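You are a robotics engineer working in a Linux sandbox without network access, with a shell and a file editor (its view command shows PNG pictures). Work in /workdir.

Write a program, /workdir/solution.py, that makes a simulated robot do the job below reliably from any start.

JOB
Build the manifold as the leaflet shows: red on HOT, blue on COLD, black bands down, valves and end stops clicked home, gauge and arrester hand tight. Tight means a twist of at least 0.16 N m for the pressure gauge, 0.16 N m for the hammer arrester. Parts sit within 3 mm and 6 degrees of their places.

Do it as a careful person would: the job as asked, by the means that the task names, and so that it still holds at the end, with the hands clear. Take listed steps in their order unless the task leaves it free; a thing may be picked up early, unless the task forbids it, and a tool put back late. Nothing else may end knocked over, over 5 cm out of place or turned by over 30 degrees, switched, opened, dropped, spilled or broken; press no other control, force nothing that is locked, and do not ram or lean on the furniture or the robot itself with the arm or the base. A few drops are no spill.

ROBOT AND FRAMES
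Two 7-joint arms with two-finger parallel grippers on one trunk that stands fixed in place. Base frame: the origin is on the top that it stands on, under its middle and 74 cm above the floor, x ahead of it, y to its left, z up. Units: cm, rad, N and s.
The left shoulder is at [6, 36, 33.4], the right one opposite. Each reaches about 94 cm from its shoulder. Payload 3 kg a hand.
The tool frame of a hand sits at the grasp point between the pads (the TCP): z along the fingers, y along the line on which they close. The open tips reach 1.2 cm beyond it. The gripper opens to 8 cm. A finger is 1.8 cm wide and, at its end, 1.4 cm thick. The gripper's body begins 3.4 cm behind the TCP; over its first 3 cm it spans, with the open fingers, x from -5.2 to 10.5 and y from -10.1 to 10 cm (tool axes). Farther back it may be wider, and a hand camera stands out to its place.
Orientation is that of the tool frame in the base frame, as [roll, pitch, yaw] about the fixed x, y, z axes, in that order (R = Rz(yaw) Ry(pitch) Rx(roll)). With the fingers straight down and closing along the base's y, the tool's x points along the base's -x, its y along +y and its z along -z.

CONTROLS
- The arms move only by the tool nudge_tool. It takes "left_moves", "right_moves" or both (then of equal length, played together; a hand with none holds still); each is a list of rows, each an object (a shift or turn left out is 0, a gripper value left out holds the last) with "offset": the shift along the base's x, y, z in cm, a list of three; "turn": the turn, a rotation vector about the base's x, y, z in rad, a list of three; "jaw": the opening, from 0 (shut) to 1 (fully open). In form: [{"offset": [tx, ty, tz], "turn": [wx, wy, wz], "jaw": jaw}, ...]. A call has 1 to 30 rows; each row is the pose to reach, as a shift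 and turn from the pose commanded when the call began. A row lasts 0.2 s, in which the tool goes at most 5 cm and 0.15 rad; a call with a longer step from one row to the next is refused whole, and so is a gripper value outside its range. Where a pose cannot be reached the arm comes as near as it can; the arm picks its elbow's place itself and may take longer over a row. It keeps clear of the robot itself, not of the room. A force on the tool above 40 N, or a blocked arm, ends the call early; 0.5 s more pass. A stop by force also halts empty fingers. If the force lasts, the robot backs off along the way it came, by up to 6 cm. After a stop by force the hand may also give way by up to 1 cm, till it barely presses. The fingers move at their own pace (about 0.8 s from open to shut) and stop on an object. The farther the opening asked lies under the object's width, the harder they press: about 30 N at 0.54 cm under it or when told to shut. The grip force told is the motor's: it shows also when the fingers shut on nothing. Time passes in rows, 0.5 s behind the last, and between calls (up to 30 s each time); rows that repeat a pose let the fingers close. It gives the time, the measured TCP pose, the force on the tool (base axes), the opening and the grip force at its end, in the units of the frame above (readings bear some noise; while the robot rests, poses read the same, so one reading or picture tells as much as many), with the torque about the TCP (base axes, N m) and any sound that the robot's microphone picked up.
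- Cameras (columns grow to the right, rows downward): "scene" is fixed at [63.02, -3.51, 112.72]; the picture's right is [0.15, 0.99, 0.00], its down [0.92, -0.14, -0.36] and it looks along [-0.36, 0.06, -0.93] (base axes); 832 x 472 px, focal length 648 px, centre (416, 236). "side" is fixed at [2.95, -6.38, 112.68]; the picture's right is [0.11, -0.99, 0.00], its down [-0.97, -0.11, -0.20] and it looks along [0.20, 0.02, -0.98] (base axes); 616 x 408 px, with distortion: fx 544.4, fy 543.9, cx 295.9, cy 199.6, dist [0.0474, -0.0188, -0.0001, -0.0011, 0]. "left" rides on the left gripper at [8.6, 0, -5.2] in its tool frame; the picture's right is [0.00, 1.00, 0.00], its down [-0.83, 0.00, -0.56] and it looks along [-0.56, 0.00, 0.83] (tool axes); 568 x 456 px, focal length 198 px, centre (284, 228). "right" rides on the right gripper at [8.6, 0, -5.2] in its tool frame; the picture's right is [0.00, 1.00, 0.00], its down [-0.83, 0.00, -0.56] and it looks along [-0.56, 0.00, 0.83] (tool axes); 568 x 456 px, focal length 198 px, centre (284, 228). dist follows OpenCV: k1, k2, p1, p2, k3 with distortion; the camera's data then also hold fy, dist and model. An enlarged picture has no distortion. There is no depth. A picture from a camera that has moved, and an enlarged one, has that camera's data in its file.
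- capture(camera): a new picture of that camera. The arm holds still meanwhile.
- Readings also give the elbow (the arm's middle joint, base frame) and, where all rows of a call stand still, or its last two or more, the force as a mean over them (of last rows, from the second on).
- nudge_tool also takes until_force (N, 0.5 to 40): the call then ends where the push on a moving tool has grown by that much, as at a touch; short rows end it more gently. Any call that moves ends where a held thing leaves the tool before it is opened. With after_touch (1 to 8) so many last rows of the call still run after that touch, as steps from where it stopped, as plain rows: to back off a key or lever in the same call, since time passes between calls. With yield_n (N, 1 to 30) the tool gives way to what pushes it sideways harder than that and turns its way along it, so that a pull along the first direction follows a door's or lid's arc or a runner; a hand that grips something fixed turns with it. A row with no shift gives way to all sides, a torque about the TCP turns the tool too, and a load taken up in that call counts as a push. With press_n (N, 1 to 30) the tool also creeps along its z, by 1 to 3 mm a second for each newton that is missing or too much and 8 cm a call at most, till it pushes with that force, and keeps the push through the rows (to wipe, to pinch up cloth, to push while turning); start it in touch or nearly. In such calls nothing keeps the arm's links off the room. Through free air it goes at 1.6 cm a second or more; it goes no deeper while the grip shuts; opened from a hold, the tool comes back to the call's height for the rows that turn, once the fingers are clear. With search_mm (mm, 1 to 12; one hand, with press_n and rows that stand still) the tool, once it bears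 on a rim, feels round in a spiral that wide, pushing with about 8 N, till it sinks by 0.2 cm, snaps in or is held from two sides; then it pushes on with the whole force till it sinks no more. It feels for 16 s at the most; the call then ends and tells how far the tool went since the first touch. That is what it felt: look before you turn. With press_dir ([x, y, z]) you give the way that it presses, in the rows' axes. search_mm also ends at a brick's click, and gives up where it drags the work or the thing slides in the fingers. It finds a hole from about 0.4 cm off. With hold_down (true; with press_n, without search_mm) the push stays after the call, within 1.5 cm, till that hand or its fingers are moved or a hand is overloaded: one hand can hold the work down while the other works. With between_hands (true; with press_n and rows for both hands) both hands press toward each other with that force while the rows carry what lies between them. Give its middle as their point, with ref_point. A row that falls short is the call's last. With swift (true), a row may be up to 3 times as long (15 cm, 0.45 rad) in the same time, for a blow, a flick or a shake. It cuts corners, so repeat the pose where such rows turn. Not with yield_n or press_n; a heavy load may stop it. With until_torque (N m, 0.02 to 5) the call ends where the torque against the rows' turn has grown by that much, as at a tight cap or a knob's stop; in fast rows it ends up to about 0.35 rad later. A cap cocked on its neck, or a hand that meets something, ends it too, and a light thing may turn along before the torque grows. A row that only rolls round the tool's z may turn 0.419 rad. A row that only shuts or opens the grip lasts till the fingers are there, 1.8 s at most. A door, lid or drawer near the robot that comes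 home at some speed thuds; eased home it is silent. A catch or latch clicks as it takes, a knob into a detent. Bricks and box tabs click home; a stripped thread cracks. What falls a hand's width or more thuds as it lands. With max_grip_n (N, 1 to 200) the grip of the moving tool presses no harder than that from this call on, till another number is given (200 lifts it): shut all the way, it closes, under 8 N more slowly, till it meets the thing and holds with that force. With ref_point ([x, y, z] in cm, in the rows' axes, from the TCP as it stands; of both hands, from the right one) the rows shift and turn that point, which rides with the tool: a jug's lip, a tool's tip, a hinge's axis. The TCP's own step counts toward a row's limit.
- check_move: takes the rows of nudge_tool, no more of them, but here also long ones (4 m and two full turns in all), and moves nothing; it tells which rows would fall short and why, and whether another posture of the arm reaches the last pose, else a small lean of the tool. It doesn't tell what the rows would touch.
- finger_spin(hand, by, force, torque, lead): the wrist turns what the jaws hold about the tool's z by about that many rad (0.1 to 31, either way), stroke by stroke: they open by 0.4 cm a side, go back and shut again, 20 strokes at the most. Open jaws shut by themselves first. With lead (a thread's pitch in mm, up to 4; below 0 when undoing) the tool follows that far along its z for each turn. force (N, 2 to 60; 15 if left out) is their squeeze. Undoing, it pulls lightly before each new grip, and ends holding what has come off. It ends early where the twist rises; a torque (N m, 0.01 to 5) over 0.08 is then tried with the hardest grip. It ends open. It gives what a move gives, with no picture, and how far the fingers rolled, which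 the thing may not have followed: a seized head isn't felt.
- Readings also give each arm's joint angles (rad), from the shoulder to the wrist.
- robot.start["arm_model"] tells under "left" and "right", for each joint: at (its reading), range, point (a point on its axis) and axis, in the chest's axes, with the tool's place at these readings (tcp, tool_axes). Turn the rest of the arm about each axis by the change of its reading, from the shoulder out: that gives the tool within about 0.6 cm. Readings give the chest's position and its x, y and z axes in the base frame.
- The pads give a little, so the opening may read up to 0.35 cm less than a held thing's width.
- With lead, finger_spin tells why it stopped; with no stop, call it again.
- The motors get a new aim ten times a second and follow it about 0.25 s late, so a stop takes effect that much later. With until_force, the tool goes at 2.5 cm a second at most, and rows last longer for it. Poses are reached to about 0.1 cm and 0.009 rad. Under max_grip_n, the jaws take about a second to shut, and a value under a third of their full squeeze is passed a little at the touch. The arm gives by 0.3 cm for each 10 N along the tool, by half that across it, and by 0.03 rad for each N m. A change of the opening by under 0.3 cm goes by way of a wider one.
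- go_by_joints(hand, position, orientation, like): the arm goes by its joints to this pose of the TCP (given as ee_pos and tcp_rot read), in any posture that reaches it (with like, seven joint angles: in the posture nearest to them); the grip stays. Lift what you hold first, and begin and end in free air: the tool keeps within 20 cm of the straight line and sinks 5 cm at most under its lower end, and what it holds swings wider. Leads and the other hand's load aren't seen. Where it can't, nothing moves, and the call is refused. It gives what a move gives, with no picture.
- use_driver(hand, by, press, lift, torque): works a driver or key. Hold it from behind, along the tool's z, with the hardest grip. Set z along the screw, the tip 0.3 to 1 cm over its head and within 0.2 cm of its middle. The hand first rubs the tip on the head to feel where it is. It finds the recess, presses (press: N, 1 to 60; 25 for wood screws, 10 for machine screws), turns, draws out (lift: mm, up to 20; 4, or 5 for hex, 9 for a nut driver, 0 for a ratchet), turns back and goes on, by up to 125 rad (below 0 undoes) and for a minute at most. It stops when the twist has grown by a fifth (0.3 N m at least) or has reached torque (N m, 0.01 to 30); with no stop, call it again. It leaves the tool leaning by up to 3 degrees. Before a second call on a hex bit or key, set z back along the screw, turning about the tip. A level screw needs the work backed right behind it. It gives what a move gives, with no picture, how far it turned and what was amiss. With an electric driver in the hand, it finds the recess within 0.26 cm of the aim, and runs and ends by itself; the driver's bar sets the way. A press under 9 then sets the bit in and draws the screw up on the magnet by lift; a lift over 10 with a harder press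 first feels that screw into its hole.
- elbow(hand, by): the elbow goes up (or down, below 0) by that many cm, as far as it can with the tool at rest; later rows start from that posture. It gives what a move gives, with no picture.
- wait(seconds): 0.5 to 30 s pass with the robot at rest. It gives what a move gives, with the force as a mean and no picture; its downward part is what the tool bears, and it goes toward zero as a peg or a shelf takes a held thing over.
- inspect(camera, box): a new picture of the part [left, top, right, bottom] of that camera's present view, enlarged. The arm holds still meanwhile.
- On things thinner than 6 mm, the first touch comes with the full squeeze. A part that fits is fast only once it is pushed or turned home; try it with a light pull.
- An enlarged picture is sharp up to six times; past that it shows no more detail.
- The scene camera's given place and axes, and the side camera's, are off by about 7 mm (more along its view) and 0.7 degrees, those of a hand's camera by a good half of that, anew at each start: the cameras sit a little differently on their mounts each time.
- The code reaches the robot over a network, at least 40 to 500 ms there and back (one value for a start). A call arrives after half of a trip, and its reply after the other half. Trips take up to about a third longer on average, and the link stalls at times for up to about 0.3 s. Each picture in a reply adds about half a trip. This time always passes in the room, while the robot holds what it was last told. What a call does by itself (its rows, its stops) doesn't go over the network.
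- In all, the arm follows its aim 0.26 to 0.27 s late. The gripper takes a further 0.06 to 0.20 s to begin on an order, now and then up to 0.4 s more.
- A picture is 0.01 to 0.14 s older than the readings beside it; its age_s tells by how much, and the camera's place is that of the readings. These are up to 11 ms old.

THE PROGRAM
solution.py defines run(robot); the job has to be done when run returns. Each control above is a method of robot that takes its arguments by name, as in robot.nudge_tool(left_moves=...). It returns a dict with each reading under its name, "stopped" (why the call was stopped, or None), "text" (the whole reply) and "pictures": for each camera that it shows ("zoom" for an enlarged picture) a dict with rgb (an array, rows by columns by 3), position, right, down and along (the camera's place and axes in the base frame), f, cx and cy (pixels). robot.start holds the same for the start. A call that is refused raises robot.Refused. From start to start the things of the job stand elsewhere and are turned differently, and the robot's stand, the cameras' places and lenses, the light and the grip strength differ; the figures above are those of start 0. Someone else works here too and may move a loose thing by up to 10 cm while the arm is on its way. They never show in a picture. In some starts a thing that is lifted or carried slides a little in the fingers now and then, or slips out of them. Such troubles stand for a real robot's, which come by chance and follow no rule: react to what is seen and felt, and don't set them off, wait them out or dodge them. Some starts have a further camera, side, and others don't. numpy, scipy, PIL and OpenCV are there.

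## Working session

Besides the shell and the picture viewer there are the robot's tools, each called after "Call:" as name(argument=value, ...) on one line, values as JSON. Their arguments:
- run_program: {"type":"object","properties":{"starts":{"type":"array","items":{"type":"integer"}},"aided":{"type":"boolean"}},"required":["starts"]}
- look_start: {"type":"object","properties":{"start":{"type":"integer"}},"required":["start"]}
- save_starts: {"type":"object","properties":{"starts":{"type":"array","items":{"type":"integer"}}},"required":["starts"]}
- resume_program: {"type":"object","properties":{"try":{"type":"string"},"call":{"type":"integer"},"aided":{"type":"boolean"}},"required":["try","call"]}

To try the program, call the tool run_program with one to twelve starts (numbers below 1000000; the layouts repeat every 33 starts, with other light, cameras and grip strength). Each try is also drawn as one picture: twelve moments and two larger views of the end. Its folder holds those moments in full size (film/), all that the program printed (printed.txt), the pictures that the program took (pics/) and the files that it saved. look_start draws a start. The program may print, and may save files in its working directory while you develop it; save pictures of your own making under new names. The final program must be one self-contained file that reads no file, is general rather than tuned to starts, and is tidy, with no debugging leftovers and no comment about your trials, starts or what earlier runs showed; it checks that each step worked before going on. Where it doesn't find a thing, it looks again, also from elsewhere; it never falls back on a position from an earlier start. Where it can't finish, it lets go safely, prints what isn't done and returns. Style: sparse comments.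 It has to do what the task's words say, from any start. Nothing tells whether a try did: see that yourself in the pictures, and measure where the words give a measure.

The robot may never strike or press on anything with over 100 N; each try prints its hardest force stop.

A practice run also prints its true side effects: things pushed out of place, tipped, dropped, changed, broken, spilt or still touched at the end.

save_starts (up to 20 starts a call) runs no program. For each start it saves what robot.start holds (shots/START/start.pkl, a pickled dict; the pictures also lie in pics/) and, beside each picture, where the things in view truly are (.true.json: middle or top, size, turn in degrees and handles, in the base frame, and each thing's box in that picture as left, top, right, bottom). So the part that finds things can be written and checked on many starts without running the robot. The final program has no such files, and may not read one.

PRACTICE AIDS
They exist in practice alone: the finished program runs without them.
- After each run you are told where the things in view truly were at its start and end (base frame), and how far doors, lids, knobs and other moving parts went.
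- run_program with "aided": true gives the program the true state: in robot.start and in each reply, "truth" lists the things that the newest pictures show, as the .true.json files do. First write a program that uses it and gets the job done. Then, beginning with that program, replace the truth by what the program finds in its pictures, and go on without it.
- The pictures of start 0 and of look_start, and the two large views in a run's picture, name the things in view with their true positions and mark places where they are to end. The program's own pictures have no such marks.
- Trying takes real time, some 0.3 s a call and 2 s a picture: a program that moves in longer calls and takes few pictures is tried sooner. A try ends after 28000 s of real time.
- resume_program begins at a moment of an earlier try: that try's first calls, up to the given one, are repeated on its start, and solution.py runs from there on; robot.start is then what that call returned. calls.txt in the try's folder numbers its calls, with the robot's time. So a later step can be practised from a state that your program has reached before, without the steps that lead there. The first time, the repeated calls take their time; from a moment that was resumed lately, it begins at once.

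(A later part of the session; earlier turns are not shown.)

Call:
run_program(starts=[89,87,33,36,39,45,47,52,51,61,46,53], aided=true)

```text
start 89: the program ran to its end; ended at 1836 s after 1145 calls; force stops 0; side effects: none; picture: runs/047_start89/film.png
truly, at the start (base frame, cm): red riser pipe middle [50.0, -39.5, 4.8], turned -90.0 degrees; blue riser pipe middle [50.0, -32.5, 4.8], turned -90.0 degrees; blue riser pipe middle [50.0, -25.5, 4.8], turned -90.0 degrees; red riser pipe middle [42.5, -39.5, 4.8], turned -90.0 degrees; blue riser pipe middle [42.5, -32.5, 4.8], turned -90.0 degrees; red riser pipe middle [42.5, -25.5, 4.8], turned -90.0 degrees; red stop valve middle [27.6, 34.5, 3.9], turned 107.0 degrees; blue stop valve middle [26.2, 24.7, 3.9], turned 33.0 degrees; blue stop valve middle [28.2, 17.9, 3.9], turned 121.0 degrees; red stop valve middle [37.3, 36.0, 3.9], turned -154.0 degrees; blue stop valve middle [39.3, 27.9, 3.9], turned -82.0 degrees; red stop valve middle [36.0, 20.0, 3.9], turned -90.0 degrees; push-fit end stop middle [14.9, -22.6, 1.3], turned 100.0 degrees; push-fit end stop middle [29.3, -33.1, 2.2], turned 105.0 degrees; push-fit end stop middle [16.8, -35.8, 1.3], turned -54.0 degrees; push-fit end stop middle [36.0, -26.7, 2.2], turned -69.0 degrees
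truly, at the end (base frame, cm): red riser pipe middle [42.2, -6.4, 15.9], turned -48.0 degrees; blue riser pipe middle [32.7, -13.5, 15.9], turned -55.0 degrees; blue riser pipe middle [32.6, 0.5, 15.8], turned -53.0 degrees; red riser pipe middle [42.2, 0.6, 15.8], turned -42.0 degrees; blue riser pipe middle [32.6, -6.4, 15.7], turned -46.0 degrees; red riser pipe middle [42.2, -13.4, 15.8], turned -71.0 degrees; red stop valve middle [41.7, -13.4, 10.7], turned -89.0 degrees; blue stop valve middle [32.1, -13.4, 10.8], turned -90.0 degrees; blue stop valve middle [32.1, -6.4, 10.7], turned -91.0 degrees; red stop valve middle [41.7, -6.4, 10.8], turned -88.0 degrees; blue stop valve middle [32.0, 0.6, 10.7], turned -89.0 degrees; red stop valve middle [41.6, 0.6, 10.7], turned -91.0 degrees; push-fit end stop middle [32.6, -6.4, 19.1], turned -2.0 degrees; push-fit end stop middle [42.2, -13.4, 19.1], turned 158.0 degrees; push-fit end stop middle [32.7, -13.5, 19.2], turned -19.0 degrees; push-fit end stop middle [42.2, 0.5, 19.1], turned -36.0 degrees
The left arm keeps its posture: it found no way there; nothing moved
The manifold is built.

start 87: the program ran to its end; ended at 2058 s after 1131 calls; force stops 0; side effects: none; picture: runs/047_start87/film.png
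truly, at the start (base frame, cm): red riser pipe middle [50.0, -39.5, 4.8], turned -90.0 degrees; blue riser pipe middle [50.0, -32.5, 4.8], turned -90.0 degrees; blue riser pipe middle [50.0, -25.5, 4.8], turned -90.0 degrees; red riser pipe middle [42.5, -39.5, 4.8], turned -90.0 degrees; blue riser pipe middle [42.5, -32.5, 4.8], turned -90.0 degrees; red riser pipe middle [42.5, -25.5, 4.8], turned -90.0 degrees; red stop valve middle [28.5, 34.0, 3.9], turned -90.0 degrees; blue stop valve middle [28.5, 27.0, 3.9], turned -90.0 degrees; blue stop valve middle [29.2, 16.9, 3.9], turned -23.0 degrees; red stop valve middle [37.8, 34.7, 3.9], turned -125.0 degrees; blue stop valve middle [36.0, 27.0, 3.9], turned -90.0 degrees; red stop valve middle [36.0, 20.0, 3.9], turned -90.0 degrees; push-fit end stop middle [25.8, -21.9, 2.2], turned 142.0 degrees; push-fit end stop middle [23.4, -29.8, 2.2], turned 176.0 degrees; push-fit end stop middle [17.2, -37.2, 1.3], turned 36.0 degrees; push-fit end stop middle [31.3, -21.9, 2.2], turned 102.0 degrees
truly, at the end (base frame, cm): red riser pipe middle [42.2, 0.5, 15.7], turned -43.0 degrees; blue riser pipe middle [32.7, 0.4, 15.9], turned -41.0 degrees; blue riser pipe middle [32.7, -13.5, 15.8], turned -66.0 degrees; red riser pipe middle [42.4, -6.6, 15.8], turned -48.0 degrees; blue riser pipe middle [32.6, -6.4, 15.8], turned -46.0 degrees; red riser pipe middle [42.3, -13.5, 15.8], turned -72.0 degrees; red stop valve middle [41.8, -13.5, 10.7], turned -91.0 degrees; blue stop valve middle [32.2, -13.5, 10.7], turned -90.0 degrees; blue stop valve middle [32.1, -6.5, 10.7], turned -89.0 degrees; red stop valve middle [41.8, -6.5, 10.7], turned -92.0 degrees; blue stop valve middle [32.1, 0.5, 10.8], turned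 -93.0 degrees; red stop valve middle [41.7, 0.5, 10.7], turned -89.0 degrees; push-fit end stop middle [32.6, -6.4, 19.1], turned 175.0 degrees; push-fit end stop middle [42.3, -13.5, 19.1], turned 155.0 degrees; push-fit end stop middle [32.7, -13.6, 19.1], turned 10.0 degrees; push-fit end stop middle [32.7, 0.4, 19.2], turned -91.0 degrees
The manifold is built.

start 33: the program ran to its end; ended at 1683 s after 1054 calls; force stops 1, the hardest at 40 N; side effects: none; picture: runs/047_start33/film.png
truly, at the start (base frame, cm): red riser pipe middle [45.0, -34.5, 4.8], turned -90.0 degrees; blue riser pipe middle [45.0, -27.5, 4.8], turned -90.0 degrees; blue riser pipe middle [45.0, -20.5, 4.8], turned -90.0 degrees; red riser pipe middle [37.5, -34.5, 4.8], turned -90.0 degrees; blue riser pipe middle [37.5, -27.5, 4.8], turned -90.0 degrees; red riser pipe middle [37.5, -20.5, 4.8], turned -90.0 degrees; red stop valve middle [23.5, 39.0, 3.9], turned -90.0 degrees; blue stop valve middle [23.5, 32.0, 3.9], turned -90.0 degrees; blue stop valve middle [23.5, 25.0, 3.9], turned -90.0 degrees; red stop valve middle [31.0, 39.0, 3.9], turned -90.0 degrees; blue stop valve middle [31.0, 32.0, 3.9], turned -90.0 degrees; red stop valve middle [31.0, 25.0, 3.9], turned -90.0 degrees; push-fit end stop middle [21.1, -21.1, 2.2], turned 85.0 degrees; push-fit end stop middle [22.5, -27.5, 2.2], turned -90.0 degrees; push-fit end stop middle [17.3, -36.8, 2.2], turned 126.0 degrees; push-fit end stop middle [28.9, -19.0, 2.2], turned 105.0 degrees
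truly, at the end (base frame, cm): red riser pipe middle [37.3, -1.4, 15.8], turned -41.0 degrees; blue riser pipe middle [27.6, -1.4, 15.8], turned -41.0 degrees; blue riser pipe middle [27.5, 5.5, 15.9], turned -47.0 degrees; red riser pipe middle [37.4, -8.4, 15.8], turned -47.0 degrees; blue riser pipe middle [27.8, -8.4, 15.9], turned -57.0 degrees; red riser pipe middle [37.2, 5.5, 15.8], turned -62.0 degrees; red stop valve middle [36.8, -8.4, 10.7], turned -90.0 degrees; blue stop valve middle [27.1, -8.4, 10.8], turned -89.0 degrees; blue stop valve middle [27.1, -1.4, 10.7], turned -90.0 degrees; red stop valve middle [36.7, -1.4, 10.7], turned -90.0 degrees; blue stop valve middle [27.1, 5.6, 10.8], turned -91.0 degrees; red stop valve middle [36.7, 5.6, 10.7], turned -92.0 degrees; push-fit end stop middle [27.6, -1.4, 19.1], turned 143.0 degrees; push-fit end stop middle [27.5, 5.5, 19.2], turned -71.0 degrees; push-fit end stop middle [27.8, -8.4, 19.2], turned 91.0 degrees; push-fit end stop middle [37.4, -8.4, 19.1], turned 133.0 degrees
The manifold is built.

start 36: the program ran to its end; ended at 2081 s after 1335 calls; force stops 0; side effects: none; picture: runs/047_start36/film.png
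truly, at the start (base frame, cm): red riser pipe middle [50.0, -34.5, 4.8], turned -90.0 degrees; blue riser pipe middle [50.0, -27.5, 4.8], turned -90.0 degrees; blue riser pipe middle [50.0, -20.5, 4.8], turned -90.0 degrees; red riser pipe middle [42.5, -34.5, 4.8], turned -90.0 degrees; blue riser pipe middle [42.5, -27.5, 4.8], turned -90.0 degrees; red riser pipe middle [42.5, -20.5, 4.8], turned -90.0 degrees; red stop valve middle [26.9, 38.6, 3.9], turned 176.0 degrees; blue stop valve middle [28.5, 32.0, 3.9], turned -90.0 degrees; blue stop valve middle [28.5, 25.0, 3.9], turned -90.0 degrees; red stop valve middle [36.0, 39.0, 3.9], turned -90.0 degrees; blue stop valve middle [36.0, 32.0, 3.9], turned -90.0 degrees; red stop valve middle [38.5, 25.9, 3.9], turned 89.0 degrees; push-fit end stop middle [27.5, -20.5, 2.2], turned -90.0 degrees; push-fit end stop middle [22.0, -22.7, 2.2], turned 89.0 degrees; push-fit end stop middle [19.6, -32.4, 1.2], turned -88.0 degrees; push-fit end stop middle [34.0, -20.5, 2.2], turned -90.0 degrees
truly, at the end (base frame, cm): red riser pipe middle [42.1, 5.6, 15.7], turned -42.0 degrees; blue riser pipe middle [32.5, -1.4, 15.7], turned -47.0 degrees; blue riser pipe middle [32.5, 5.6, 15.8], turned -53.0 degrees; red riser pipe middle [42.0, -8.3, 15.8], turned -56.0 degrees; blue riser pipe middle [32.5, -8.4, 15.8], turned -61.0 degrees; red riser pipe middle [42.1, -1.4, 15.7], turned -72.0 degrees; red stop valve middle [41.6, -8.3, 10.7], turned -89.0 degrees; blue stop valve middle [32.0, -8.3, 10.7], turned -91.0 degrees; blue stop valve middle [32.0, -1.3, 10.7], turned -89.0 degrees; red stop valve middle [41.6, -1.3, 10.7], turned -91.0 degrees; blue stop valve middle [32.0, 5.7, 10.7], turned -91.0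 degrees; red stop valve middle [41.6, 5.7, 10.7], turned -94.0 degrees; push-fit end stop middle [42.0, -8.3, 19.1], turned -48.0 degrees; push-fit end stop middle [32.5, -1.4, 19.1], turned -142.0 degrees; push-fit end stop middle [32.5, -8.4, 19.1], turned -122.0 degrees; push-fit end stop middle [42.1, 5.6, 19.1], turned -71.0 degrees
The manifold is built.

start 39: the program ran to its end; ended at 1933 s after 1174 calls; force stops 0; side effects: none; picture: runs/047_start39/film.png
truly, at the start (base frame, cm): red riser pipe middle [45.0, -34.5, 4.8], turned -90.0 degrees; blue riser pipe middle [45.0, -27.5, 4.8], turned -90.0 degrees; blue riser pipe middle [45.0, -20.5, 4.8], turned -90.0 degrees; red riser pipe middle [37.5, -34.5, 4.8], turned -90.0 degrees; blue riser pipe middle [37.5, -27.5, 4.8], turned -90.0 degrees; red riser pipe middle [37.5, -20.5, 4.8], turned -90.0 degrees; red stop valve middle [23.5, 39.0, 3.9], turned -90.0 degrees; blue stop valve middle [23.5, 32.0, 3.9], turned -90.0 degrees; blue stop valve middle [23.5, 25.0, 3.9], turned -90.0 degrees; red stop valve middle [31.0, 39.0, 3.9], turned -90.0 degrees; blue stop valve middle [31.0, 32.0, 3.9], turned -90.0 degrees; red stop valve middle [31.0, 25.0, 3.9], turned -90.0 degrees; push-fit end stop middle [13.9, -17.3, 1.2], turned 87.0 degrees; push-fit end stop middle [22.5, -27.5, 2.2], turned -90.0 degrees; push-fit end stop middle [21.0, -41.1, 2.2], turned 76.0 degrees; push-fit end stop middle [25.7, -21.2, 2.2], turned 95.0 degrees
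truly, at the end (base frame, cm): red riser pipe middle [37.2, -1.3, 15.7], turned -45.0 degrees; blue riser pipe middle [27.6, -1.4, 15.8], turned -39.0 degrees; blue riser pipe middle [27.5, 5.6, 15.8], turned -47.0 degrees; red riser pipe middle [37.3, -8.3, 15.7], turned -44.0 degrees; blue riser pipe middle [27.7, -8.4, 15.7], turned -56.0 degrees; red riser pipe middle [37.2, 5.6, 15.9], turned -62.0 degrees; red stop valve middle [36.7, -8.3, 10.7], turned -91.0 degrees; blue stop valve middle [27.1, -8.4, 10.7], turned -88.0 degrees; blue stop valve middle [27.1, -1.3, 10.7], turned -91.0 degrees; red stop valve middle [36.7, -1.3, 10.7], turned -89.0 degrees; blue stop valve middle [27.0, 5.7, 10.8], turned -90.0 degrees; red stop valve middle [36.6, 5.7, 10.8], turned -91.0 degrees; push-fit end stop middle [27.7, -8.4, 19.1], turned 114.0 degrees; push-fit end stop middle [27.5, 5.6, 19.2], turned -51.0 degrees; push-fit end stop middle [27.6, -1.4, 19.1], turned 140.0 degrees; push-fit end stop middle [37.3, -8.3, 19.1], turned 134.0 degrees
The right arm keeps its posture: it found no way there; nothing moved
end stop 3 on COLD: the end stop is not where it was
The manifold is built.

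start 45: the program ran to its end; ended at 2138 s after 1165 calls; force stops 0; side effects: none; picture: runs/047_start45/film.png
truly, at the start (base frame, cm): red riser pipe middle [50.0, -39.5, 4.8], turned -90.0 degrees; blue riser pipe middle [50.0, -32.5, 4.8], turned -90.0 degrees; blue riser pipe middle [50.0, -25.5, 4.8], turned -90.0 degrees; red riser pipe middle [42.5, -39.5, 4.8], turned -90.0 degrees; blue riser pipe middle [42.5, -32.5, 4.8], turned -90.0 degrees; red riser pipe middle [42.5, -25.5, 4.8], turned -90.0 degrees; red stop valve middle [25.3, 33.5, 3.9], turned 4.0 degrees; blue stop valve middle [28.3, 26.1, 3.9], turned 82.0 degrees; blue stop valve middle [28.5, 20.0, 3.9], turned -90.0 degrees; red stop valve middle [36.0, 34.0, 3.9], turned -90.0 degrees; blue stop valve middle [35.2, 25.9, 3.9], turned -51.0 degrees; red stop valve middle [37.9, 18.8, 3.9], turned 139.0 degrees; push-fit end stop middle [27.5, -25.5, 2.2], turned -90.0 degrees; push-fit end stop middle [27.5, -32.5, 2.2], turned -90.0 degrees; push-fit end stop middle [17.1, -43.0, 1.3], turned -72.0 degrees; push-fit end stop middle [35.1, -22.5, 2.2], turned 21.0 degrees
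truly, at the end (base frame, cm): red riser pipe middle [42.2, 0.6, 15.7], turned -42.0 degrees; blue riser pipe middle [32.6, -13.4, 15.8], turned -56.0 degrees; blue riser pipe middle [32.6, -6.6, 15.8], turned -57.0 degrees; red riser pipe middle [42.3, -6.4, 15.8], turned -48.0 degrees; blue riser pipe middle [32.6, 0.5, 15.7], turned -41.0 degrees; red riser pipe middle [42.3, -13.3, 15.8], turned -72.0 degrees; red stop valve middle [41.8, -13.4, 10.7], turned -91.0 degrees; blue stop valve middle [32.2, -13.5, 10.7], turned -89.0 degrees; blue stop valve middle [32.1, -6.5, 10.7], turned -89.0 degrees; red stop valve middle [41.7, 0.6, 10.7], turned -90.0 degrees; blue stop valve middle [32.1, 0.5, 10.7], turned -91.0 degrees; red stop valve middle [41.7, -6.4, 10.7], turned -90.0 degrees; push-fit end stop middle [32.6, -6.6, 19.1], turned -27.0 degrees; push-fit end stop middle [32.6, 0.5, 19.1], turned -36.0 degrees; push-fit end stop middle [32.6, -13.4, 19.1], turned -75.0 degrees; push-fit end stop middle [42.3, -6.4, 19.1], turned 9.0 degrees
The manifold is built.

start 47: the program ran to its end; ended at 2616 s after 1299 calls; force stops 0; side effects: none; picture: runs/047_start47/film.png
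truly, at the start (base frame, cm): red riser pipe middle [50.0, -34.5, 4.8], turned -90.0 degrees; blue riser pipe middle [50.0, -27.5, 4.8], turned -90.0 degrees; blue riser pipe middle [50.0, -20.5, 4.8], turned -90.0 degrees; red riser pipe middle [42.5, -34.5, 4.8], turned -90.0 degrees; blue riser pipe middle [42.5, -27.5, 4.8], turned -90.0 degrees; red riser pipe middle [42.5, -20.5, 4.8], turned -90.0 degrees; red stop valve middle [28.5, 39.0, 3.9], turned -90.0 degrees; blue stop valve middle [30.3, 44.6, 3.9], turned 113.0 degrees; blue stop valve middle [28.5, 25.0, 3.9], turned -90.0 degrees; red stop valve middle [38.8, 37.0, 3.9], turned -93.0 degrees; blue stop valve middle [36.0, 32.0, 3.9], turned -90.0 degrees; red stop valve middle [36.0, 25.0, 3.9], turned -90.0 degrees; push-fit end stop middle [16.0, -13.6, 1.3], turned -5.0 degrees; push-fit end stop middle [22.0, -27.3, 2.2], turned 95.0 degrees; push-fit end stop middle [23.6, -36.8, 2.2], turned 151.0 degrees; push-fit end stop middle [54.4, -5.1, 2.2], turned 156.0 degrees
truly, at the end (base frame, cm): red riser pipe middle [42.2, 6.2, 15.7], turned -40.0 degrees; blue riser pipe middle [32.8, -1.1, 15.8], turned -45.0 degrees; blue riser pipe middle [32.6, 5.9, 15.9], turned -51.0 degrees; red riser pipe middle [42.6, -7.8, 15.8], turned -50.0 degrees; blue riser pipe middle [32.9, -7.9, 15.8], turned -60.0 degrees; red riser pipe middle [42.3, -0.8, 15.7], turned -71.0 degrees; red stop valve middle [42.0, -7.8, 10.7], turned -91.0 degrees; blue stop valve middle [32.4, -8.0, 10.7], turned -86.0 degrees; blue stop valve middle [32.2, -1.0, 10.7], turned -92.0 degrees; red stop valve middle [41.7, 6.2, 10.7], turned -91.0 degrees; blue stop valve middle [32.1, 6.0, 10.8], turned -90.0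 degrees; red stop valve middle [41.8, -0.8, 10.7], turned -90.0 degrees; push-fit end stop middle [32.6, 5.9, 19.2], turned 11.0 degrees; push-fit end stop middle [32.8, -1.1, 19.1], turned -160.0 degrees; push-fit end stop middle [32.9, -7.9, 19.2], turned 86.0 degrees; push-fit end stop middle [42.1, 6.2, 19.1], turned -48.0 degrees
gauge on COLD: the gauge is not where it was
The manifold is built.

start 52: the program ran to its end; ended at 2134 s after 1310 calls; force stops 0; side effects: none; picture: runs/047_start52/film.png
truly, at the start (base frame, cm): red riser pipe middle [45.0, -34.5, 4.8], turned -90.0 degrees; blue riser pipe middle [45.0, -27.5, 4.8], turned -90.0 degrees; blue riser pipe middle [45.0, -20.5, 4.8], turned -90.0 degrees; red riser pipe middle [37.5, -34.5, 4.8], turned -90.0 degrees; blue riser pipe middle [37.5, -27.5, 4.8], turned -90.0 degrees; red riser pipe middle [37.5, -20.5, 4.8], turned -90.0 degrees; red stop valve middle [22.4, 39.8, 3.9], turned 18.0 degrees; blue stop valve middle [22.7, 33.7, 3.9], turned 151.0 degrees; blue stop valve middle [23.5, 25.0, 3.9], turned -90.0 degrees; red stop valve middle [32.2, 41.0, 3.9], turned 158.0 degrees; blue stop valve middle [31.0, 32.0, 3.9], turned -90.0 degrees; red stop valve middle [31.0, 25.0, 3.9], turned -90.0 degrees; push-fit end stop middle [13.9, -23.1, 1.3], turned -87.0 degrees; push-fit end stop middle [21.1, -32.9, 2.2], turned -127.0 degrees; push-fit end stop middle [17.9, -41.4, 2.2], turned 74.0 degrees; push-fit end stop middle [31.3, -19.5, 2.2], turned -37.0 degrees
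truly, at the end (base frame, cm): red riser pipe middle [37.1, -0.8, 15.8], turned -40.0 degrees; blue riser pipe middle [27.3, -1.1, 15.8], turned -40.0 degrees; blue riser pipe middle [27.1, 5.9, 15.8], turned -46.0 degrees; red riser pipe middle [37.2, -7.8, 15.7], turned -49.0 degrees; blue riser pipe middle [27.6, -8.0, 15.7], turned -56.0 degrees; red riser pipe middle [36.8, 6.3, 15.8], turned -60.0 degrees; red stop valve middle [36.5, -0.7, 10.7], turned -90.0 degrees; blue stop valve middle [27.1, -8.1, 10.7], turned -88.0 degrees; blue stop valve middle [26.9, -1.1, 10.7], turned -90.0 degrees; red stop valve middle [36.2, 6.2, 10.7], turned -88.0 degrees; blue stop valve middle [26.6, 5.9, 10.7], turned -89.0 degrees; red stop valve middle [36.7, -7.8, 10.7], turned -85.0 degrees; push-fit end stop middle [27.1, 5.9, 19.1], turned -33.0 degrees; push-fit end stop middle [27.3, -1.2, 19.1], turned -117.0 degrees; push-fit end stop middle [27.6, -8.0, 19.1], turned 64.0 degrees; push-fit end stop middle [37.1, -0.8, 19.1], turned -11.0 degrees
valve 1 on HOT: the valve slipped out of the fingers
valve 3 on HOT: the valve is not where it was
end stop 1 on COLD: the end stop is not where it was
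The manifold is built.

start 51: the program ran to its end; ended at 2346 s after 1271 calls; force stops 0; side effects: none; picture: runs/047_start51/film.png
truly, at the start (base frame, cm): red riser pipe middle [45.0, -34.5, 4.8], turned -90.0 degrees; blue riser pipe middle [45.0, -27.5, 4.8], turned -90.0 degrees; blue riser pipe middle [45.0, -20.5, 4.8], turned -90.0 degrees; red riser pipe middle [37.5, -34.5, 4.8], turned -90.0 degrees; blue riser pipe middle [37.5, -27.5, 4.8], turned -90.0 degrees; red riser pipe middle [37.5, -20.5, 4.8], turned -90.0 degrees; red stop valve middle [23.5, 39.0, 3.9], turned -90.0 degrees; blue stop valve middle [23.5, 32.0, 3.9], turned -90.0 degrees; blue stop valve middle [23.5, 25.0, 3.9], turned -90.0 degrees; red stop valve middle [31.0, 39.0, 3.9], turned -90.0 degrees; blue stop valve middle [31.0, 32.0, 3.9], turned -90.0 degrees; red stop valve middle [31.0, 25.0, 3.9], turned -90.0 degrees; push-fit end stop middle [14.3, -21.6, 1.2], turned -87.0 degrees; push-fit end stop middle [22.5, -33.5, 2.2], turned 73.0 degrees; push-fit end stop middle [26.1, -41.2, 2.2], turned -40.0 degrees; push-fit end stop middle [49.6, -6.0, 2.2], turned -90.0 degrees
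truly, at the end (base frame, cm): red riser pipe middle [37.2, -0.8, 15.9], turned -42.0 degrees; blue riser pipe middle [27.7, -1.0, 15.8], turned -41.0 degrees; blue riser pipe middle [27.5, 6.1, 15.8], turned -47.0 degrees; red riser pipe middle [37.3, -7.9, 15.9], turned -50.0 degrees; blue riser pipe middle [27.8, -8.0, 15.9], turned -57.0 degrees; red riser pipe middle [37.2, 6.1, 15.8], turned -63.0 degrees; red stop valve middle [36.7, -7.9, 10.8], turned -90.0 degrees; blue stop valve middle [27.1, -1.0, 10.7], turned -89.0 degrees; blue stop valve middle [27.2, -7.9, 10.8], turned -90.0 degrees; red stop valve middle [36.7, -0.8, 10.8], turned -92.0 degrees; blue stop valve middle [27.0, 6.1, 10.7], turned -90.0 degrees; red stop valve middle [36.7, 6.1, 10.7], turned -92.0 degrees; push-fit end stop middle [27.8, -8.0, 19.2], turned -60.0 degrees; push-fit end stop middle [27.7, -1.1, 19.1], turned 36.0 degrees; push-fit end stop middle [27.5, 6.1, 19.1], turned 13.0 degrees; push-fit end stop middle [37.2, 6.1, 19.1], turned 170.0 degrees
The manifold is built.

start 61: the program ran to its end; ended at 2190 s after 1187 calls; force stops 0; side effects: none; picture: runs/047_start61/film.png
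truly, at the start (base frame, cm): red riser pipe middle [50.0, -34.5, 4.8], turned -90.0 degrees; blue riser pipe middle [50.0, -27.5, 4.8], turned -90.0 degrees; blue riser pipe middle [50.0, -20.5, 4.8], turned -90.0 degrees; red riser pipe middle [42.5, -34.5, 4.8], turned -90.0 degrees; blue riser pipe middle [42.5, -27.5, 4.8], turned -90.0 degrees; red riser pipe middle [42.5, -20.5, 4.8], turned -90.0 degrees; red stop valve middle [28.5, 39.0, 3.9], turned -90.0 degrees; blue stop valve middle [28.5, 32.0, 3.9], turned -90.0 degrees; blue stop valve middle [28.5, 25.0, 3.9], turned -90.0 degrees; red stop valve middle [38.4, 39.8, 3.9], turned 50.0 degrees; blue stop valve middle [36.0, 32.0, 3.9], turned -90.0 degrees; red stop valve middle [36.0, 25.0, 3.9], turned -90.0 degrees; push-fit end stop middle [27.5, -20.5, 2.2], turned -90.0 degrees; push-fit end stop middle [25.0, -28.6, 2.2], turned -2.0 degrees; push-fit end stop middle [18.7, -32.6, 1.1], turned 91.0 degrees; push-fit end stop middle [31.8, -18.2, 2.2], turned 72.0 degrees
truly, at the end (base frame, cm): red riser pipe middle [42.2, 5.6, 15.8], turned -41.0 degrees; blue riser pipe middle [32.6, -1.3, 15.9], turned -46.0 degrees; blue riser pipe middle [32.6, 5.6, 15.7], turned -52.0 degrees; red riser pipe middle [42.3, -8.3, 15.8], turned -51.0 degrees; blue riser pipe middle [32.7, -8.5, 15.8], turned -51.0 degrees; red riser pipe middle [42.2, -1.4, 15.7], turned -73.0 degrees; red stop valve middle [41.8, -8.3, 10.8], turned -90.0 degrees; blue stop valve middle [32.2, -8.4, 10.7], turned -91.0 degrees; blue stop valve middle [32.1, -1.4, 10.8], turned -90.0 degrees; red stop valve middle [41.7, -1.3, 10.7], turned -90.0 degrees; blue stop valve middle [32.1, 5.6, 10.7], turned -92.0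 degrees; red stop valve middle [41.7, 5.7, 10.7], turned -89.0 degrees; push-fit end stop middle [42.3, -8.3, 19.2], turned -51.0 degrees; push-fit end stop middle [32.7, -1.2, 19.2], turned 85.0 degrees; push-fit end stop middle [32.7, -8.5, 19.1], turned 73.0 degrees; push-fit end stop middle [32.6, 5.6, 19.1], turned 96.0 degrees
arrester on HOT: the arrester slipped out of the fingers
The manifold is built.

start 46: the program ran to its end; ended at 2182 s after 1209 calls; force stops 0; side effects: none; picture: runs/047_start46/film.png
truly, at the start (base frame, cm): red riser pipe middle [45.0, -34.5, 4.8], turned -90.0 degrees; blue riser pipe middle [45.0, -27.5, 4.8], turned -90.0 degrees; blue riser pipe middle [45.0, -20.5, 4.8], turned -90.0 degrees; red riser pipe middle [37.5, -34.5, 4.8], turned -90.0 degrees; blue riser pipe middle [37.5, -27.5, 4.8], turned -90.0 degrees; red riser pipe middle [37.5, -20.5, 4.8], turned -90.0 degrees; red stop valve middle [23.5, 39.0, 3.9], turned -90.0 degrees; blue stop valve middle [23.5, 32.0, 3.9], turned -90.0 degrees; blue stop valve middle [23.5, 25.0, 3.9], turned -90.0 degrees; red stop valve middle [36.1, 38.0, 3.9], turned 113.0 degrees; blue stop valve middle [31.0, 32.0, 3.9], turned -90.0 degrees; red stop valve middle [31.3, 25.5, 3.9], turned -19.0 degrees; push-fit end stop middle [19.9, -19.0, 2.2], turned -157.0 degrees; push-fit end stop middle [19.1, -25.5, 2.2], turned 102.0 degrees; push-fit end stop middle [17.0, -37.0, 2.2], turned -48.0 degrees; push-fit end stop middle [29.0, -20.5, 2.2], turned -90.0 degrees
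truly, at the end (base frame, cm): red riser pipe middle [36.9, 0.2, 15.8], turned -38.0 degrees; blue riser pipe middle [27.3, -0.1, 15.8], turned -44.0 degrees; blue riser pipe middle [27.0, 6.9, 15.7], turned -49.0 degrees; red riser pipe middle [37.2, -6.7, 15.8], turned -48.0 degrees; blue riser pipe middle [27.6, -7.2, 15.9], turned -55.0 degrees; red riser pipe middle [36.6, 7.2, 15.7], turned -60.0 degrees; red stop valve middle [36.6, -6.7, 10.7], turned -89.0 degrees; blue stop valve middle [26.8, -0.1, 10.7], turned -87.0 degrees; blue stop valve middle [27.0, -7.1, 10.8], turned -88.0 degrees; red stop valve middle [36.1, 7.2, 10.7], turned -88.0 degrees; blue stop valve middle [26.5, 6.9, 10.7], turned -89.0 degrees; red stop valve middle [36.4, 0.3, 10.7], turned -91.0 degrees; push-fit end stop middle [27.2, -0.1, 19.1], turned -95.0 degrees; push-fit end stop middle [27.0, 6.9, 19.2], turned 45.0 degrees; push-fit end stop middle [27.5, -7.2, 19.2], turned -88.0 degrees; push-fit end stop middle [36.6, 7.2, 19.1], turned -50.0 degrees
The manifold is built.

start 53: the program ran to its end; ended at 1877 s after 1132 calls; force stops 1, the hardest at 40 N; side effects: none; picture: runs/047_start53/film.png
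truly, at the start (base frame, cm): red riser pipe middle [45.0, -34.5, 4.8], turned -90.0 degrees; blue riser pipe middle [45.0, -27.5, 4.8], turned -90.0 degrees; blue riser pipe middle [45.0, -20.5, 4.8], turned -90.0 degrees; red riser pipe middle [37.5, -34.5, 4.8], turned -90.0 degrees; blue riser pipe middle [37.5, -27.5, 4.8], turned -90.0 degrees; red riser pipe middle [37.5, -20.5, 4.8], turned -90.0 degrees; red stop valve middle [23.5, 39.0, 3.9], turned -90.0 degrees; blue stop valve middle [22.5, 32.0, 3.9], turned -8.0 degrees; blue stop valve middle [23.5, 25.0, 3.9], turned -90.0 degrees; red stop valve middle [31.0, 39.0, 3.9], turned -90.0 degrees; blue stop valve middle [30.0, 32.3, 3.9], turned -50.0 degrees; red stop valve middle [31.0, 25.0, 3.9], turned -90.0 degrees; push-fit end stop middle [11.5, -20.4, 1.3], turned -106.0 degrees; push-fit end stop middle [7.8, -15.6, 1.3], turned -87.0 degrees; push-fit end stop middle [17.4, -40.1, 2.2], turned -84.0 degrees; push-fit end stop middle [31.7, -17.6, 2.2], turned 82.0 degrees
truly, at the end (base frame, cm): red riser pipe middle [36.7, 6.8, 15.7], turned -35.0 degrees; blue riser pipe middle [27.3, -0.5, 15.7], turned -40.0 degrees; blue riser pipe middle [27.1, 6.6, 15.9], turned -46.0 degrees; red riser pipe middle [37.1, -7.2, 15.7], turned -49.0 degrees; blue riser pipe middle [27.4, -7.4, 15.7], turned -56.0 degrees; red riser pipe middle [37.0, -0.1, 15.9], turned -67.0 degrees; red stop valve middle [36.6, -7.2, 10.7], turned -89.0 degrees; blue stop valve middle [26.8, -0.4, 10.7], turned -90.0 degrees; blue stop valve middle [27.0, -7.4, 10.7], turned -88.0 degrees; red stop valve middle [36.4, -0.2, 10.8], turned -90.0 degrees; blue stop valve middle [26.6, 6.6, 10.8], turned -88.0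 degrees; red stop valve middle [36.2, 6.8, 10.7], turned -88.0 degrees; push-fit end stop middle [27.3, -0.5, 19.1], turned 124.0 degrees; push-fit end stop middle [27.1, 6.6, 19.2], turned -58.0 degrees; push-fit end stop middle [27.4, -7.4, 19.1], turned -135.0 degrees; push-fit end stop middle [37.0, -0.1, 19.2], turned 91.0 degrees
The manifold is built.
```

```bash
cd /workdir; for s in 46 53 52 47 51; do echo == $s; awk '/GRASP.*val/{exit} {print}' runs/047_start$s/log.txt | grep -v "joints\|cannot follow" | tail -n +3 | cut -c1-210; done
```

```text
== 46
[100 145]    -> -0.36,-0.46,0.02,2.24,0.01,1.36,-0.35
[118 169] search 32.50,-1.51,0.00 60 views 0 23 [1, 1, 6, 6, 6] arr(51.06,39.37,1.28 ax 1.00,0.02,-0.03 m0.87) missing []
[120 201] GRASP left gau(43.71,23.69,0.90 m0.89) y-1.05 l0.00 cost 1.5 open 6.2
[132 220]   held gau(-0.10,0.00,4.29 ax 0.01,0.00,-1.00 m0.98) w 4.79
[140 226]   hold v26 True d -0.10,0.00,0.04 -0.00,-0.20,-0.00 m0.93 y-1.35 l0.01
[148 239]   touch 27.69,12.83,8.00 F 0.33,-0.54,-0.01
[162 260]   caught True 27.63,12.94,7.55 F -5.53,3.87,3.16 0.83,-1.74,-10.26
[162 260]   insert gauge on COLD True -0.38,0.43,0.42
[179 280]   track -0.26,0.55,0.00 0.0086
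[179 280] inspect v29 gauge on COLD False d -0.05,0.01,0.55 r 0.22,0.40,-0.00 m0.98
[180 280] GRASP left gau(27.30,13.29,7.65 m0.98) y-1.57 l0.00 cost 3.6 open 6.2
[191 297]   held gau(0.05,-0.00,4.36 ax -0.01,0.00,-1.00 m0.99) w 4.92
[204 314]   caught True 27.32,13.30,7.62 F -7.19,-1.25,2.16 0.72,-1.73,-11.25
[221 578]   stopped: the twist at the wrist rose to the torque asked for
[237 602]   tight True 26.65,14.03,10.88 0.07,0.18,0.18,0.20,0.19,0.15,0.24,0.22,0.21,0.24,0.27,-0.02
[237 602]   track -0.68,0.81,0.00 0.0136
[241 636] GRASP left arr(51.06,39.37,1.28 ax 1.00,0.02,-0.03 m0.87) y0.02 l0.55 cost 19.1 open 8.0
[253 656]   held arr(3.48,0.00,2.49 ax -0.87,0.00,-0.49 m0.91) w 2.73
[262 666]   hold v35 True d -0.11,-0.00,-0.13 0.01,0.69,-0.02 m0.82 y-1.76 l-1.05
[270 678]   touch 36.29,14.18,8.37 F -0.15,0.68,1.51
[271 680]   SEARCH 36.30,14.15,8.37 -0.10,0.54,1.10
[272 686]   stopped: stopped in row 11 (left hand): it sank and bears again, or is held from two sides; the commanded pose is now the measured one
[280 697]   caught True 36.29,14.54,7.77 F -1.47,0.12,2.56 0.75,0.55,-9.85
[280 697]   insert arrester on HOT True 0.07,0.38,0.69
[294 712]   track 0.24,0.40,0.00 0.0342
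[294 712] inspect v38 arrester on HOT False d 0.13,0.04,0.57 r 0.51,-2.05,0.00 m0.77
[295 712] GRASP left arr(36.65,14.63,7.68 ax -0.04,-0.01,1.00 m0.77) y-1.40 l0.00 cost 0.0 open 4.0
[308 730]   held arr(0.07,0.00,7.51 ax 0.00,-0.00,-1.00 m0.77) w 2.7
[315 740]   caught True 36.34,14.61,7.68 F 0.12,7.27,1.44 1.80,-0.75,-6.23
[323 902]   stopped: the twist at the wrist rose to the torque asked for
[337 921]   tight True 36.40,14.57,14.28 0.14,0.15,0.22,0.19,0.17,0.21,0.20,0.17,0.21,0.27,0.26,-0.01
[352 939] inspect v43 gauge on COLD True d 0.02,0.01,-0.03 r -0.24,-0.44,0.00 m0.98
[352 939] inspect v43 arrester on HOT True d 0.02,0.00,0.01 r -0.16,-0.18,-0.00 m0.85
== 53
[118 179] GRASP left gau(44.28,29.33,0.90 m0.86) y-0.61 l0.00 cost 1.5 open 6.2
[130 196]   held gau(-0.02,0.00,4.29 ax 0.01,0.00,-1.00 m0.92) w 4.85
[138 202]   hold v26 True d -0.08,0.00,0.08 -0.03,0.13,-0.00 m0.97 y-1.17 l0.00
[141 207]   touch 27.58,12.84,7.65 F -0.17,0.42,-7.63
[150 220]   stopped: stopped in row 3 (left hand): the force on the tool passed its limit at 40 N (the readings are from after the stop); the commanded pose is now the mea
[155 226]   caught True 27.53,12.91,7.54 F -4.32,4.84,3.02 -1.15,0.42,-9.21
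[155 226]   insert gauge on COLD True -0.49,0.53,0.35
[170 469]   stopped: the twist at the wrist rose to the torque asked for
[183 485]   tight True 26.94,13.87,10.93 -0.02,0.21,0.20,0.16,0.20,0.20,0.25,0.20,0.18,0.30,0.28,-0.02
[183 485]   track -0.70,1.11,0.00 0.0049
[187 495] GRASP left arr(41.96,36.58,0.90 m0.85) y-0.79 l0.00 cost 0.1 open 4.0
[192 501]   confirm v27 0.32,-0.37,0.00 m0.80
[197 508]   confirm v28 0.27,-0.31,0.02 m0.73
[199 512]   held arr(0.16,0.00,7.45 ax -0.00,-0.00,-1.00 m0.73) w 2.66
[206 518]   track 0.13,0.09,0.00 0.0177
[207 518]   hold v30 True d -0.06,0.01,-0.12 -0.01,-0.48,-0.00 m0.86 y-1.16 l-0.00
[215 529]   touch 36.64,14.06,8.04 F 0.34,0.11,1.01
[216 531]   SEARCH 36.63,14.07,8.04 -0.19,0.12,1.36
[217 535]   stopped: stopped in row 11 (left hand): it sank and bears again, or is held from two sides; the commanded pose is now the measured one
[224 544]   caught True 36.53,13.81,7.42 F -4.43,-1.82,2.34 -1.13,-0.40,-10.71
[224 544]   insert arrester on HOT True -0.02,-0.19,0.32
[232 699]   stopped: the twist at the wrist rose to the torque asked for
[245 717]   tight True 36.47,14.11,14.04 0.03,0.16,0.16,0.13,0.17,0.23,0.21,0.21,0.23,0.27,0.25,-0.02
[260 733]   track 0.01,0.11,0.00 0.0242
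[260 733] inspect v33 gauge on COLD True d 0.00,-0.01,0.02 r -0.24,-0.47,0.00 m1.00
[260 733] inspect v33 arrester on HOT True d 0.04,0.03,0.04 r 0.30,-1.34,-0.00 m0.75
== 52
[36 50]   unwind left -0.93,-0.53,0.47,2.24,0.23,1.38,-0.56
[37 52]    -> -0.36,-0.46,0.02,2.25,0.00,1.35,-0.35
[58 77] board 32.50,-1.49,0.00 -0.0001 -0.08,-0.26,0.21,0.57,-0.67,0.17 0.09,-0.17,0.25,-0.08,-0.31,-0.24
[118 162] search 32.50,-1.49,0.00 60 views 0 23 [1, 1, 6, 6, 6] missing []
[120 194] GRASP left gau(42.69,22.73,0.90 m0.89) y-1.13 l0.00 cost 1.5 open 6.2
[130 210]   stopped: stopped in row 3 (left hand): the held thing left the tool; the commanded pose is now the measured one
[131 211]   held gau(-0.04,0.00,4.34 ax 0.00,-0.00,-1.00 m1.00) w 4.97
[139 218]   hold v26 True d -0.08,0.01,0.06 -0.08,-0.08,-0.00 m0.95 y-1.34 l0.00
[143 225]   touch 27.62,12.76,7.61 F 0.72,0.11,1.45
[157 244]   caught True 27.56,12.78,7.55 F -5.93,1.05,2.38 -0.14,0.57,-9.47
[157 244]   insert gauge on COLD True -0.40,0.15,0.42
[171 416]   stopped: the twist at the wrist rose to the torque asked for
[195 446]   tight True 27.01,13.13,11.35 0.22,0.26,0.22,0.25,0.18,0.25,0.22,0.25,0.17,0.28,0.27,0.01
[195 446]   track -0.64,0.36,0.00 0.0053
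[199 453] GRASP left arr(41.94,36.54,0.90 m0.87) y-0.79 l0.00 cost 0.1 open 4.0
[204 460]   confirm v27 0.32,-0.28,0.00 m0.82
[208 467]   confirm v28 0.27,-0.25,0.02 m0.78
[210 470]   held arr(0.04,-0.00,7.49 ax -0.00,-0.00,-1.00 m0.78) w 2.67
[217 477]   track 0.10,0.12,-0.00 0.0189
[218 477]   hold v30 True d 0.12,-0.01,-0.16 0.03,1.33,-0.00 m0.94 y-1.16 l-0.01
[226 489]   touch 36.71,13.24,7.90 F 0.38,-1.30,1.65
[238 505]   caught False 36.62,13.21,7.58 F -0.08,-3.11,0.28 0.60,-0.24,0.11
[247 518]   caught True 36.44,13.23,7.49 F -4.80,1.00,3.07 1.20,-0.59,-8.68
[247 518]   insert arrester on HOT True -0.18,-0.06,0.39
[254 682]   stopped: the twist at the wrist rose to the torque asked for
[269 701]   tight True 36.54,13.55,14.15 0.14,0.16,0.13,0.21,0.18,0.22,0.24,0.18,0.20,0.24,0.24,-0.03
[284 718]   track 0.01,0.26,0.00 0.0313
[284 718] inspect v33 gauge on COLD True d 0.00,-0.01,-0.04 r 0.07,-0.25,0.00 m0.96
[284 718] inspect v33 arrester on HOT True d -0.04,-0.00,-0.02 r -0.25,0.55,-0.00 m0.84
== 47
[115 217] GRASP left end(54.43,-5.03,0.90 m0.85) y-2.62 l0.45 cost 6.3 open 3.5
[126 244]   held end(-0.31,0.00,2.23 ax 0.43,0.00,-0.90 m0.95) w 2.2
[127 246] set_down
[134 270]   hold v25 True d -0.13,0.00,0.11 -0.00,-1.98,-0.00 m1.00 y0.79 l0.44
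[142 285]   touch 61.41,35.95,-0.12 F 0.21,0.77,0.29
[144 288]   put end(61.40,36.07,0.00 m0.95) y0.79 l0.48
[146 301] GRASP left gau(42.38,25.02,0.90 m0.78) y-0.87 l0.00 cost 0.1 open 6.2
[152 310] PRINT gauge on COLD: the gauge is not where it was
[168 337] search 42.38,25.03,2.00 14 views 27 3 [1, 1, 6, 6, 6] arr(46.91,36.57,0.90 m0.94) gau(41.89,27.53,1.37 ax -0.12,0.87,0.47 m0.66) bval(28.97,24.93,0.90 m0.84) rval(39.23,37.00,0.90 m0.74) rval(36.48,24
[170 343] GRASP left gau(41.89,27.53,1.37 ax -0.12,0.87,0.47 m0.66) y-1.23 l0.25 cost 27.5 open 6.2
[182 365]   held gau(-3.62,-0.00,2.04 ax 0.97,0.00,-0.24 m0.92) w 4.95
[183 367]   insert gauge on COLD None 9.95,15.16,-2.81
[183 367] set_down
[190 384]   hold v32 True d 0.06,0.00,0.09 0.01,-0.47,0.05 m0.96 y2.09 l-0.24
[196 395]   touch 14.17,12.36,2.46 F -0.28,-0.82,-0.46
[198 399]   put gau(14.09,12.35,2.47 ax 0.50,-0.87,0.00 m0.92) y2.09 l-0.23
[199 399] GRASP left gau(14.09,12.35,2.47 ax 0.50,-0.87,0.00 m0.92) y-1.05 l0.80 cost 9.5 open 6.2
[205 414]   confirm v33 -0.15,-0.20,-0.08 m0.76
[210 424]   confirm v34 -0.18,-0.17,-0.11 m0.78
[212 428]   held gau(2.71,0.00,3.13 ax -0.71,-0.00,-0.71 m0.78) w 4.78
[213 430]   insert gauge on COLD None -18.49,-0.52,-1.93
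[213 430] set_down
[220 442]   hold v35 True d 0.08,0.00,-0.08 -0.01,4.22,0.01 m0.79 y0.52 l0.79
[228 457]   touch 13.10,8.70,2.26 F 0.08,0.75,1.06
[231 463]   put gau(13.08,8.59,2.47 ax 0.87,0.50,0.00 m0.78) y0.52 l0.71
[235 472]   unwind left -1.04,-0.56,0.56,2.24,0.29,1.40,-0.61
[236 474]    -> -0.36,-0.46,0.02,2.25,0.01,1.35,-0.35
[237 474] GRASP left gau(13.08,8.59,2.47 ax 0.87,0.50,0.00 m0.78) y0.52 l0.80 cost 9.3 open 6.2
[249 497]   held gau(3.07,-0.00,2.98 ax -0.71,-0.00,-0.71 m0.82) w 4.78
[258 509]   hold v39 True d 0.01,0.01,-0.07 -0.02,2.18,0.02 m0.80 y-1.85 l-0.79
[266 525]   touch 32.76,12.88,7.75 F -0.22,-0.79,0.47
[274 540]   caught False 32.75,12.89,7.75 F -1.32,-0.57,4.76 -0.11,-0.27,0.12
[282 553]   caught False 32.77,12.83,7.75 F -0.44,0.38,2.16 0.45,0.39,0.31
[288 564]   caught False 32.77,12.83,7.77 F -0.10,0.68,3.15 -0.13,0.34,0.17
[292 568]   hold v41 True d -0.05,0.02,0.01 -0.02,-0.00,0.02 m0.74 y-1.85 l-0.83
[300 584]   touch 32.72,12.88,8.09 F 0.28,0.47,-0.73
[301 586]   SEARCH 32.76,12.85,8.08 -0.48,1.86,1.81
[302 597]   stopped: stopped in row 11 (left hand): it sank and bears again, or is held from two sides; the commanded pose is now the measured one
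[308 607]   caught True 32.65,12.91,7.71 F -2.30,0.49,3.24 -1.06,-1.55,-6.82
[308 607]   insert gauge on COLD True 0.01,0.10,0.61
[331 643]   track -0.00,0.18,0.00 0.0014
[331 643] inspect v44 gauge on COLD False d -0.03,0.03,0.55 r 0.36,-0.61,-0.00 m0.94
[332 643] GRASP left gau(32.65,13.02,7.65 m0.94) y-1.57 l0.00 cost 0.0 open 6.2
[342 662]   held gau(0.04,0.00,4.31 ax -0.00,-0.00,-1.00 m0.98) w 4.86
[356 685]   caught True 32.59,13.00,7.63 F -6.93,3.43,0.73 1.32,-2.68,-5.65
[364 854]   stopped: the twist at the wrist rose to the torque asked for
[388 896]   tight True 32.43,13.21,11.09 0.19,0.15,0.32,0.16,0.25,0.15,0.19,0.27,0.20,0.27,0.26,0.02
[392 907] GRASP left arr(46.91,36.57,0.90 m0.94) y-0.79 l0.00 cost 0.1 open 4.0
[396 912]   confirm v47 0.34,-0.34,0.00 m0.84
[400 920]   confirm v48 0.31,-0.31,0.01 m0.81
[402 925]   held arr(0.02,-0.00,7.55 ax 0.00,-0.00,-1.00 m0.81) w 2.69
[409 934]   track -0.16,0.11,0.00 0.0062
[410 934]   hold v50 True d 0.14,-0.00,-0.19 -0.00,1.64,-0.00 m0.89 y-1.17 l-0.00
[418 950]   touch 42.13,13.18,7.94 F -0.54,-0.05,1.79
[419 952]   SEARCH 42.13,13.21,7.96 -0.09,-3.27,2.03
[420 957]   stopped: stopped in row 11 (left hand): it sank and bears again, or is held from two sides; the commanded pose is now the measured one
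[432 977]   caught True 42.02,13.30,7.53 F -1.90,0.48,3.87 1.26,-0.73,-7.94
[432 977]   insert arrester on HOT True -0.02,0.19,0.43
[440 1116]   stopped: the twist at the wrist rose to the torque asked for
[450 1132]   tight True 42.04,13.49,14.13 0.01,-0.02,0.04,0.02,0.17,0.19,0.22,0.20,0.21,0.27,0.26,0.01
[464 1150]   track 0.10,0.40,-0.00 0.0232
[464 1150] inspect v53 gauge on COLD True d -0.00,-0.01,-0.09 r -0.07,-0.44,-0.00 m0.99
[464 1150] inspect v53 arrester on HOT True d 0.10,0.08,-0.05 r 0.97,-1.53,-0.00 m0.80
== 51
[111 168] board 32.50,-1.49,0.00 0.0017 0.44,0.05,-0.05,-0.66,0.31,0.14 0.20,-0.02,0.37,0.04,0.72,0.20
[171 265] search 32.50,-1.49,0.00 60 views 11 23 [1, 1, 6, 6, 6] arr(51.12,38.24,1.24 ax 1.00,-0.04,-0.01 m0.88) end(15.52,-21.55,1.17 ax -1.00,-0.05,-0.03 m0.70) missing []
[177 301] GRASP right end(49.59,-5.95,0.90 m0.72) y2.62 l0.45 cost 6.3 open 3.5
[188 336]   stopped: stopped in row 3 (right hand): the held thing left the tool; the commanded pose is now the measured one
[189 338]   held end(-0.31,-0.00,2.31 ax 0.44,0.00,-0.90 m1.00) w 2.24
[190 340] set_down
[197 355]   hold v36 True d -0.13,-0.01,0.09 0.01,-2.16,0.01 m1.00 y-0.00 l0.45
[205 368]   touch 58.64,-31.97,-0.10 F 0.05,0.35,0.58
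[207 372]   put end(58.56,-31.95,0.00 m1.00) y-0.01 l0.49
[213 384] GRASP left gau(46.50,29.11,0.90 m0.88) y-0.96 l0.00 cost 1.8 open 6.2
[223 401]   held gau(-0.00,-0.00,4.31 ax 0.01,0.00,-1.00 m0.97) w 4.8
[231 410]   hold v40 True d -0.05,-0.00,0.09 -0.01,0.28,-0.00 m0.93 y-1.08 l0.01
[234 417]   touch 27.65,12.80,7.55 F -0.67,-3.15,-6.08
[248 439]   caught True 27.63,12.81,7.50 F -2.41,-0.42,4.11 -0.57,0.70,-8.94
[248 439]   insert gauge on COLD True -0.14,0.10,0.40
[263 654]   stopped: the twist at the wrist rose to the torque asked for
[277 675]   tight True 27.49,13.30,11.32 0.18,0.18,0.22,0.22,0.26,0.23,0.20,0.21,0.19,0.27,0.27,0.00
[277 675]   track -0.17,0.51,0.00 0.0021
[281 694] GRASP left arr(51.12,38.24,1.24 ax 1.00,-0.04,-0.01 m0.88) y-0.04 l0.55 cost 15.8 open 5.2
[293 714]   held arr(3.10,0.00,2.64 ax -0.87,-0.00,-0.49 m0.86) w 2.68
[302 726]   hold v44 True d 0.03,-0.00,-0.05 0.01,0.71,-0.01 m0.73 y-1.78 l-1.05
[304 731]   touch 37.12,13.36,8.19 F 1.40,0.50,0.50
[305 733]   SEARCH 37.12,13.39,8.17 1.56,1.09,1.88
[306 738]   stopped: stopped in row 11 (left hand): it sank and bears again, or is held from two sides; the commanded pose is now the measured one
[314 750]   caught True 37.09,13.40,7.78 F -1.19,-0.03,2.59 1.17,-0.01,-9.05
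[314 750]   insert arrester on HOT True 0.03,0.05,0.67
[334 776]   track 0.07,0.08,0.00 0.0055
[334 776] inspect v47 arrester on HOT False d 0.15,-0.01,0.50 r -0.22,-2.37,0.00 m0.83
[335 776] GRASP left arr(37.50,13.37,7.60 ax -0.04,0.00,1.00 m0.83) y-1.40 l0.00 cost 0.0 open 4.0
[345 794]   stopped: stopped in row 3 (left hand): the held thing left the tool; the commanded pose is now the measured one
[346 795]   held arr(-0.15,0.00,7.47 ax 0.01,-0.00,-1.00 m0.72) w 2.75
[358 813]   caught True 37.16,13.36,7.61 F -3.13,-6.01,1.95 1.57,-0.90,-9.31
[365 955]   stopped: the twist at the wrist rose to the torque asked for
[370 962]   tight True 37.14,13.44,14.43 -0.06,-0.02,-0.03,-0.04,-0.02,0.00,0.04,0.01,0.04,0.24,0.24,0.00
[386 984] inspect v52 gauge on COLD True d 0.00,0.03,-0.03 r 0.15,-0.32,-0.00 m0.97
[386 984] inspect v52 arrester on HOT True d -0.03,0.03,0.03 r 0.04,0.57,0.00 m0.97
```

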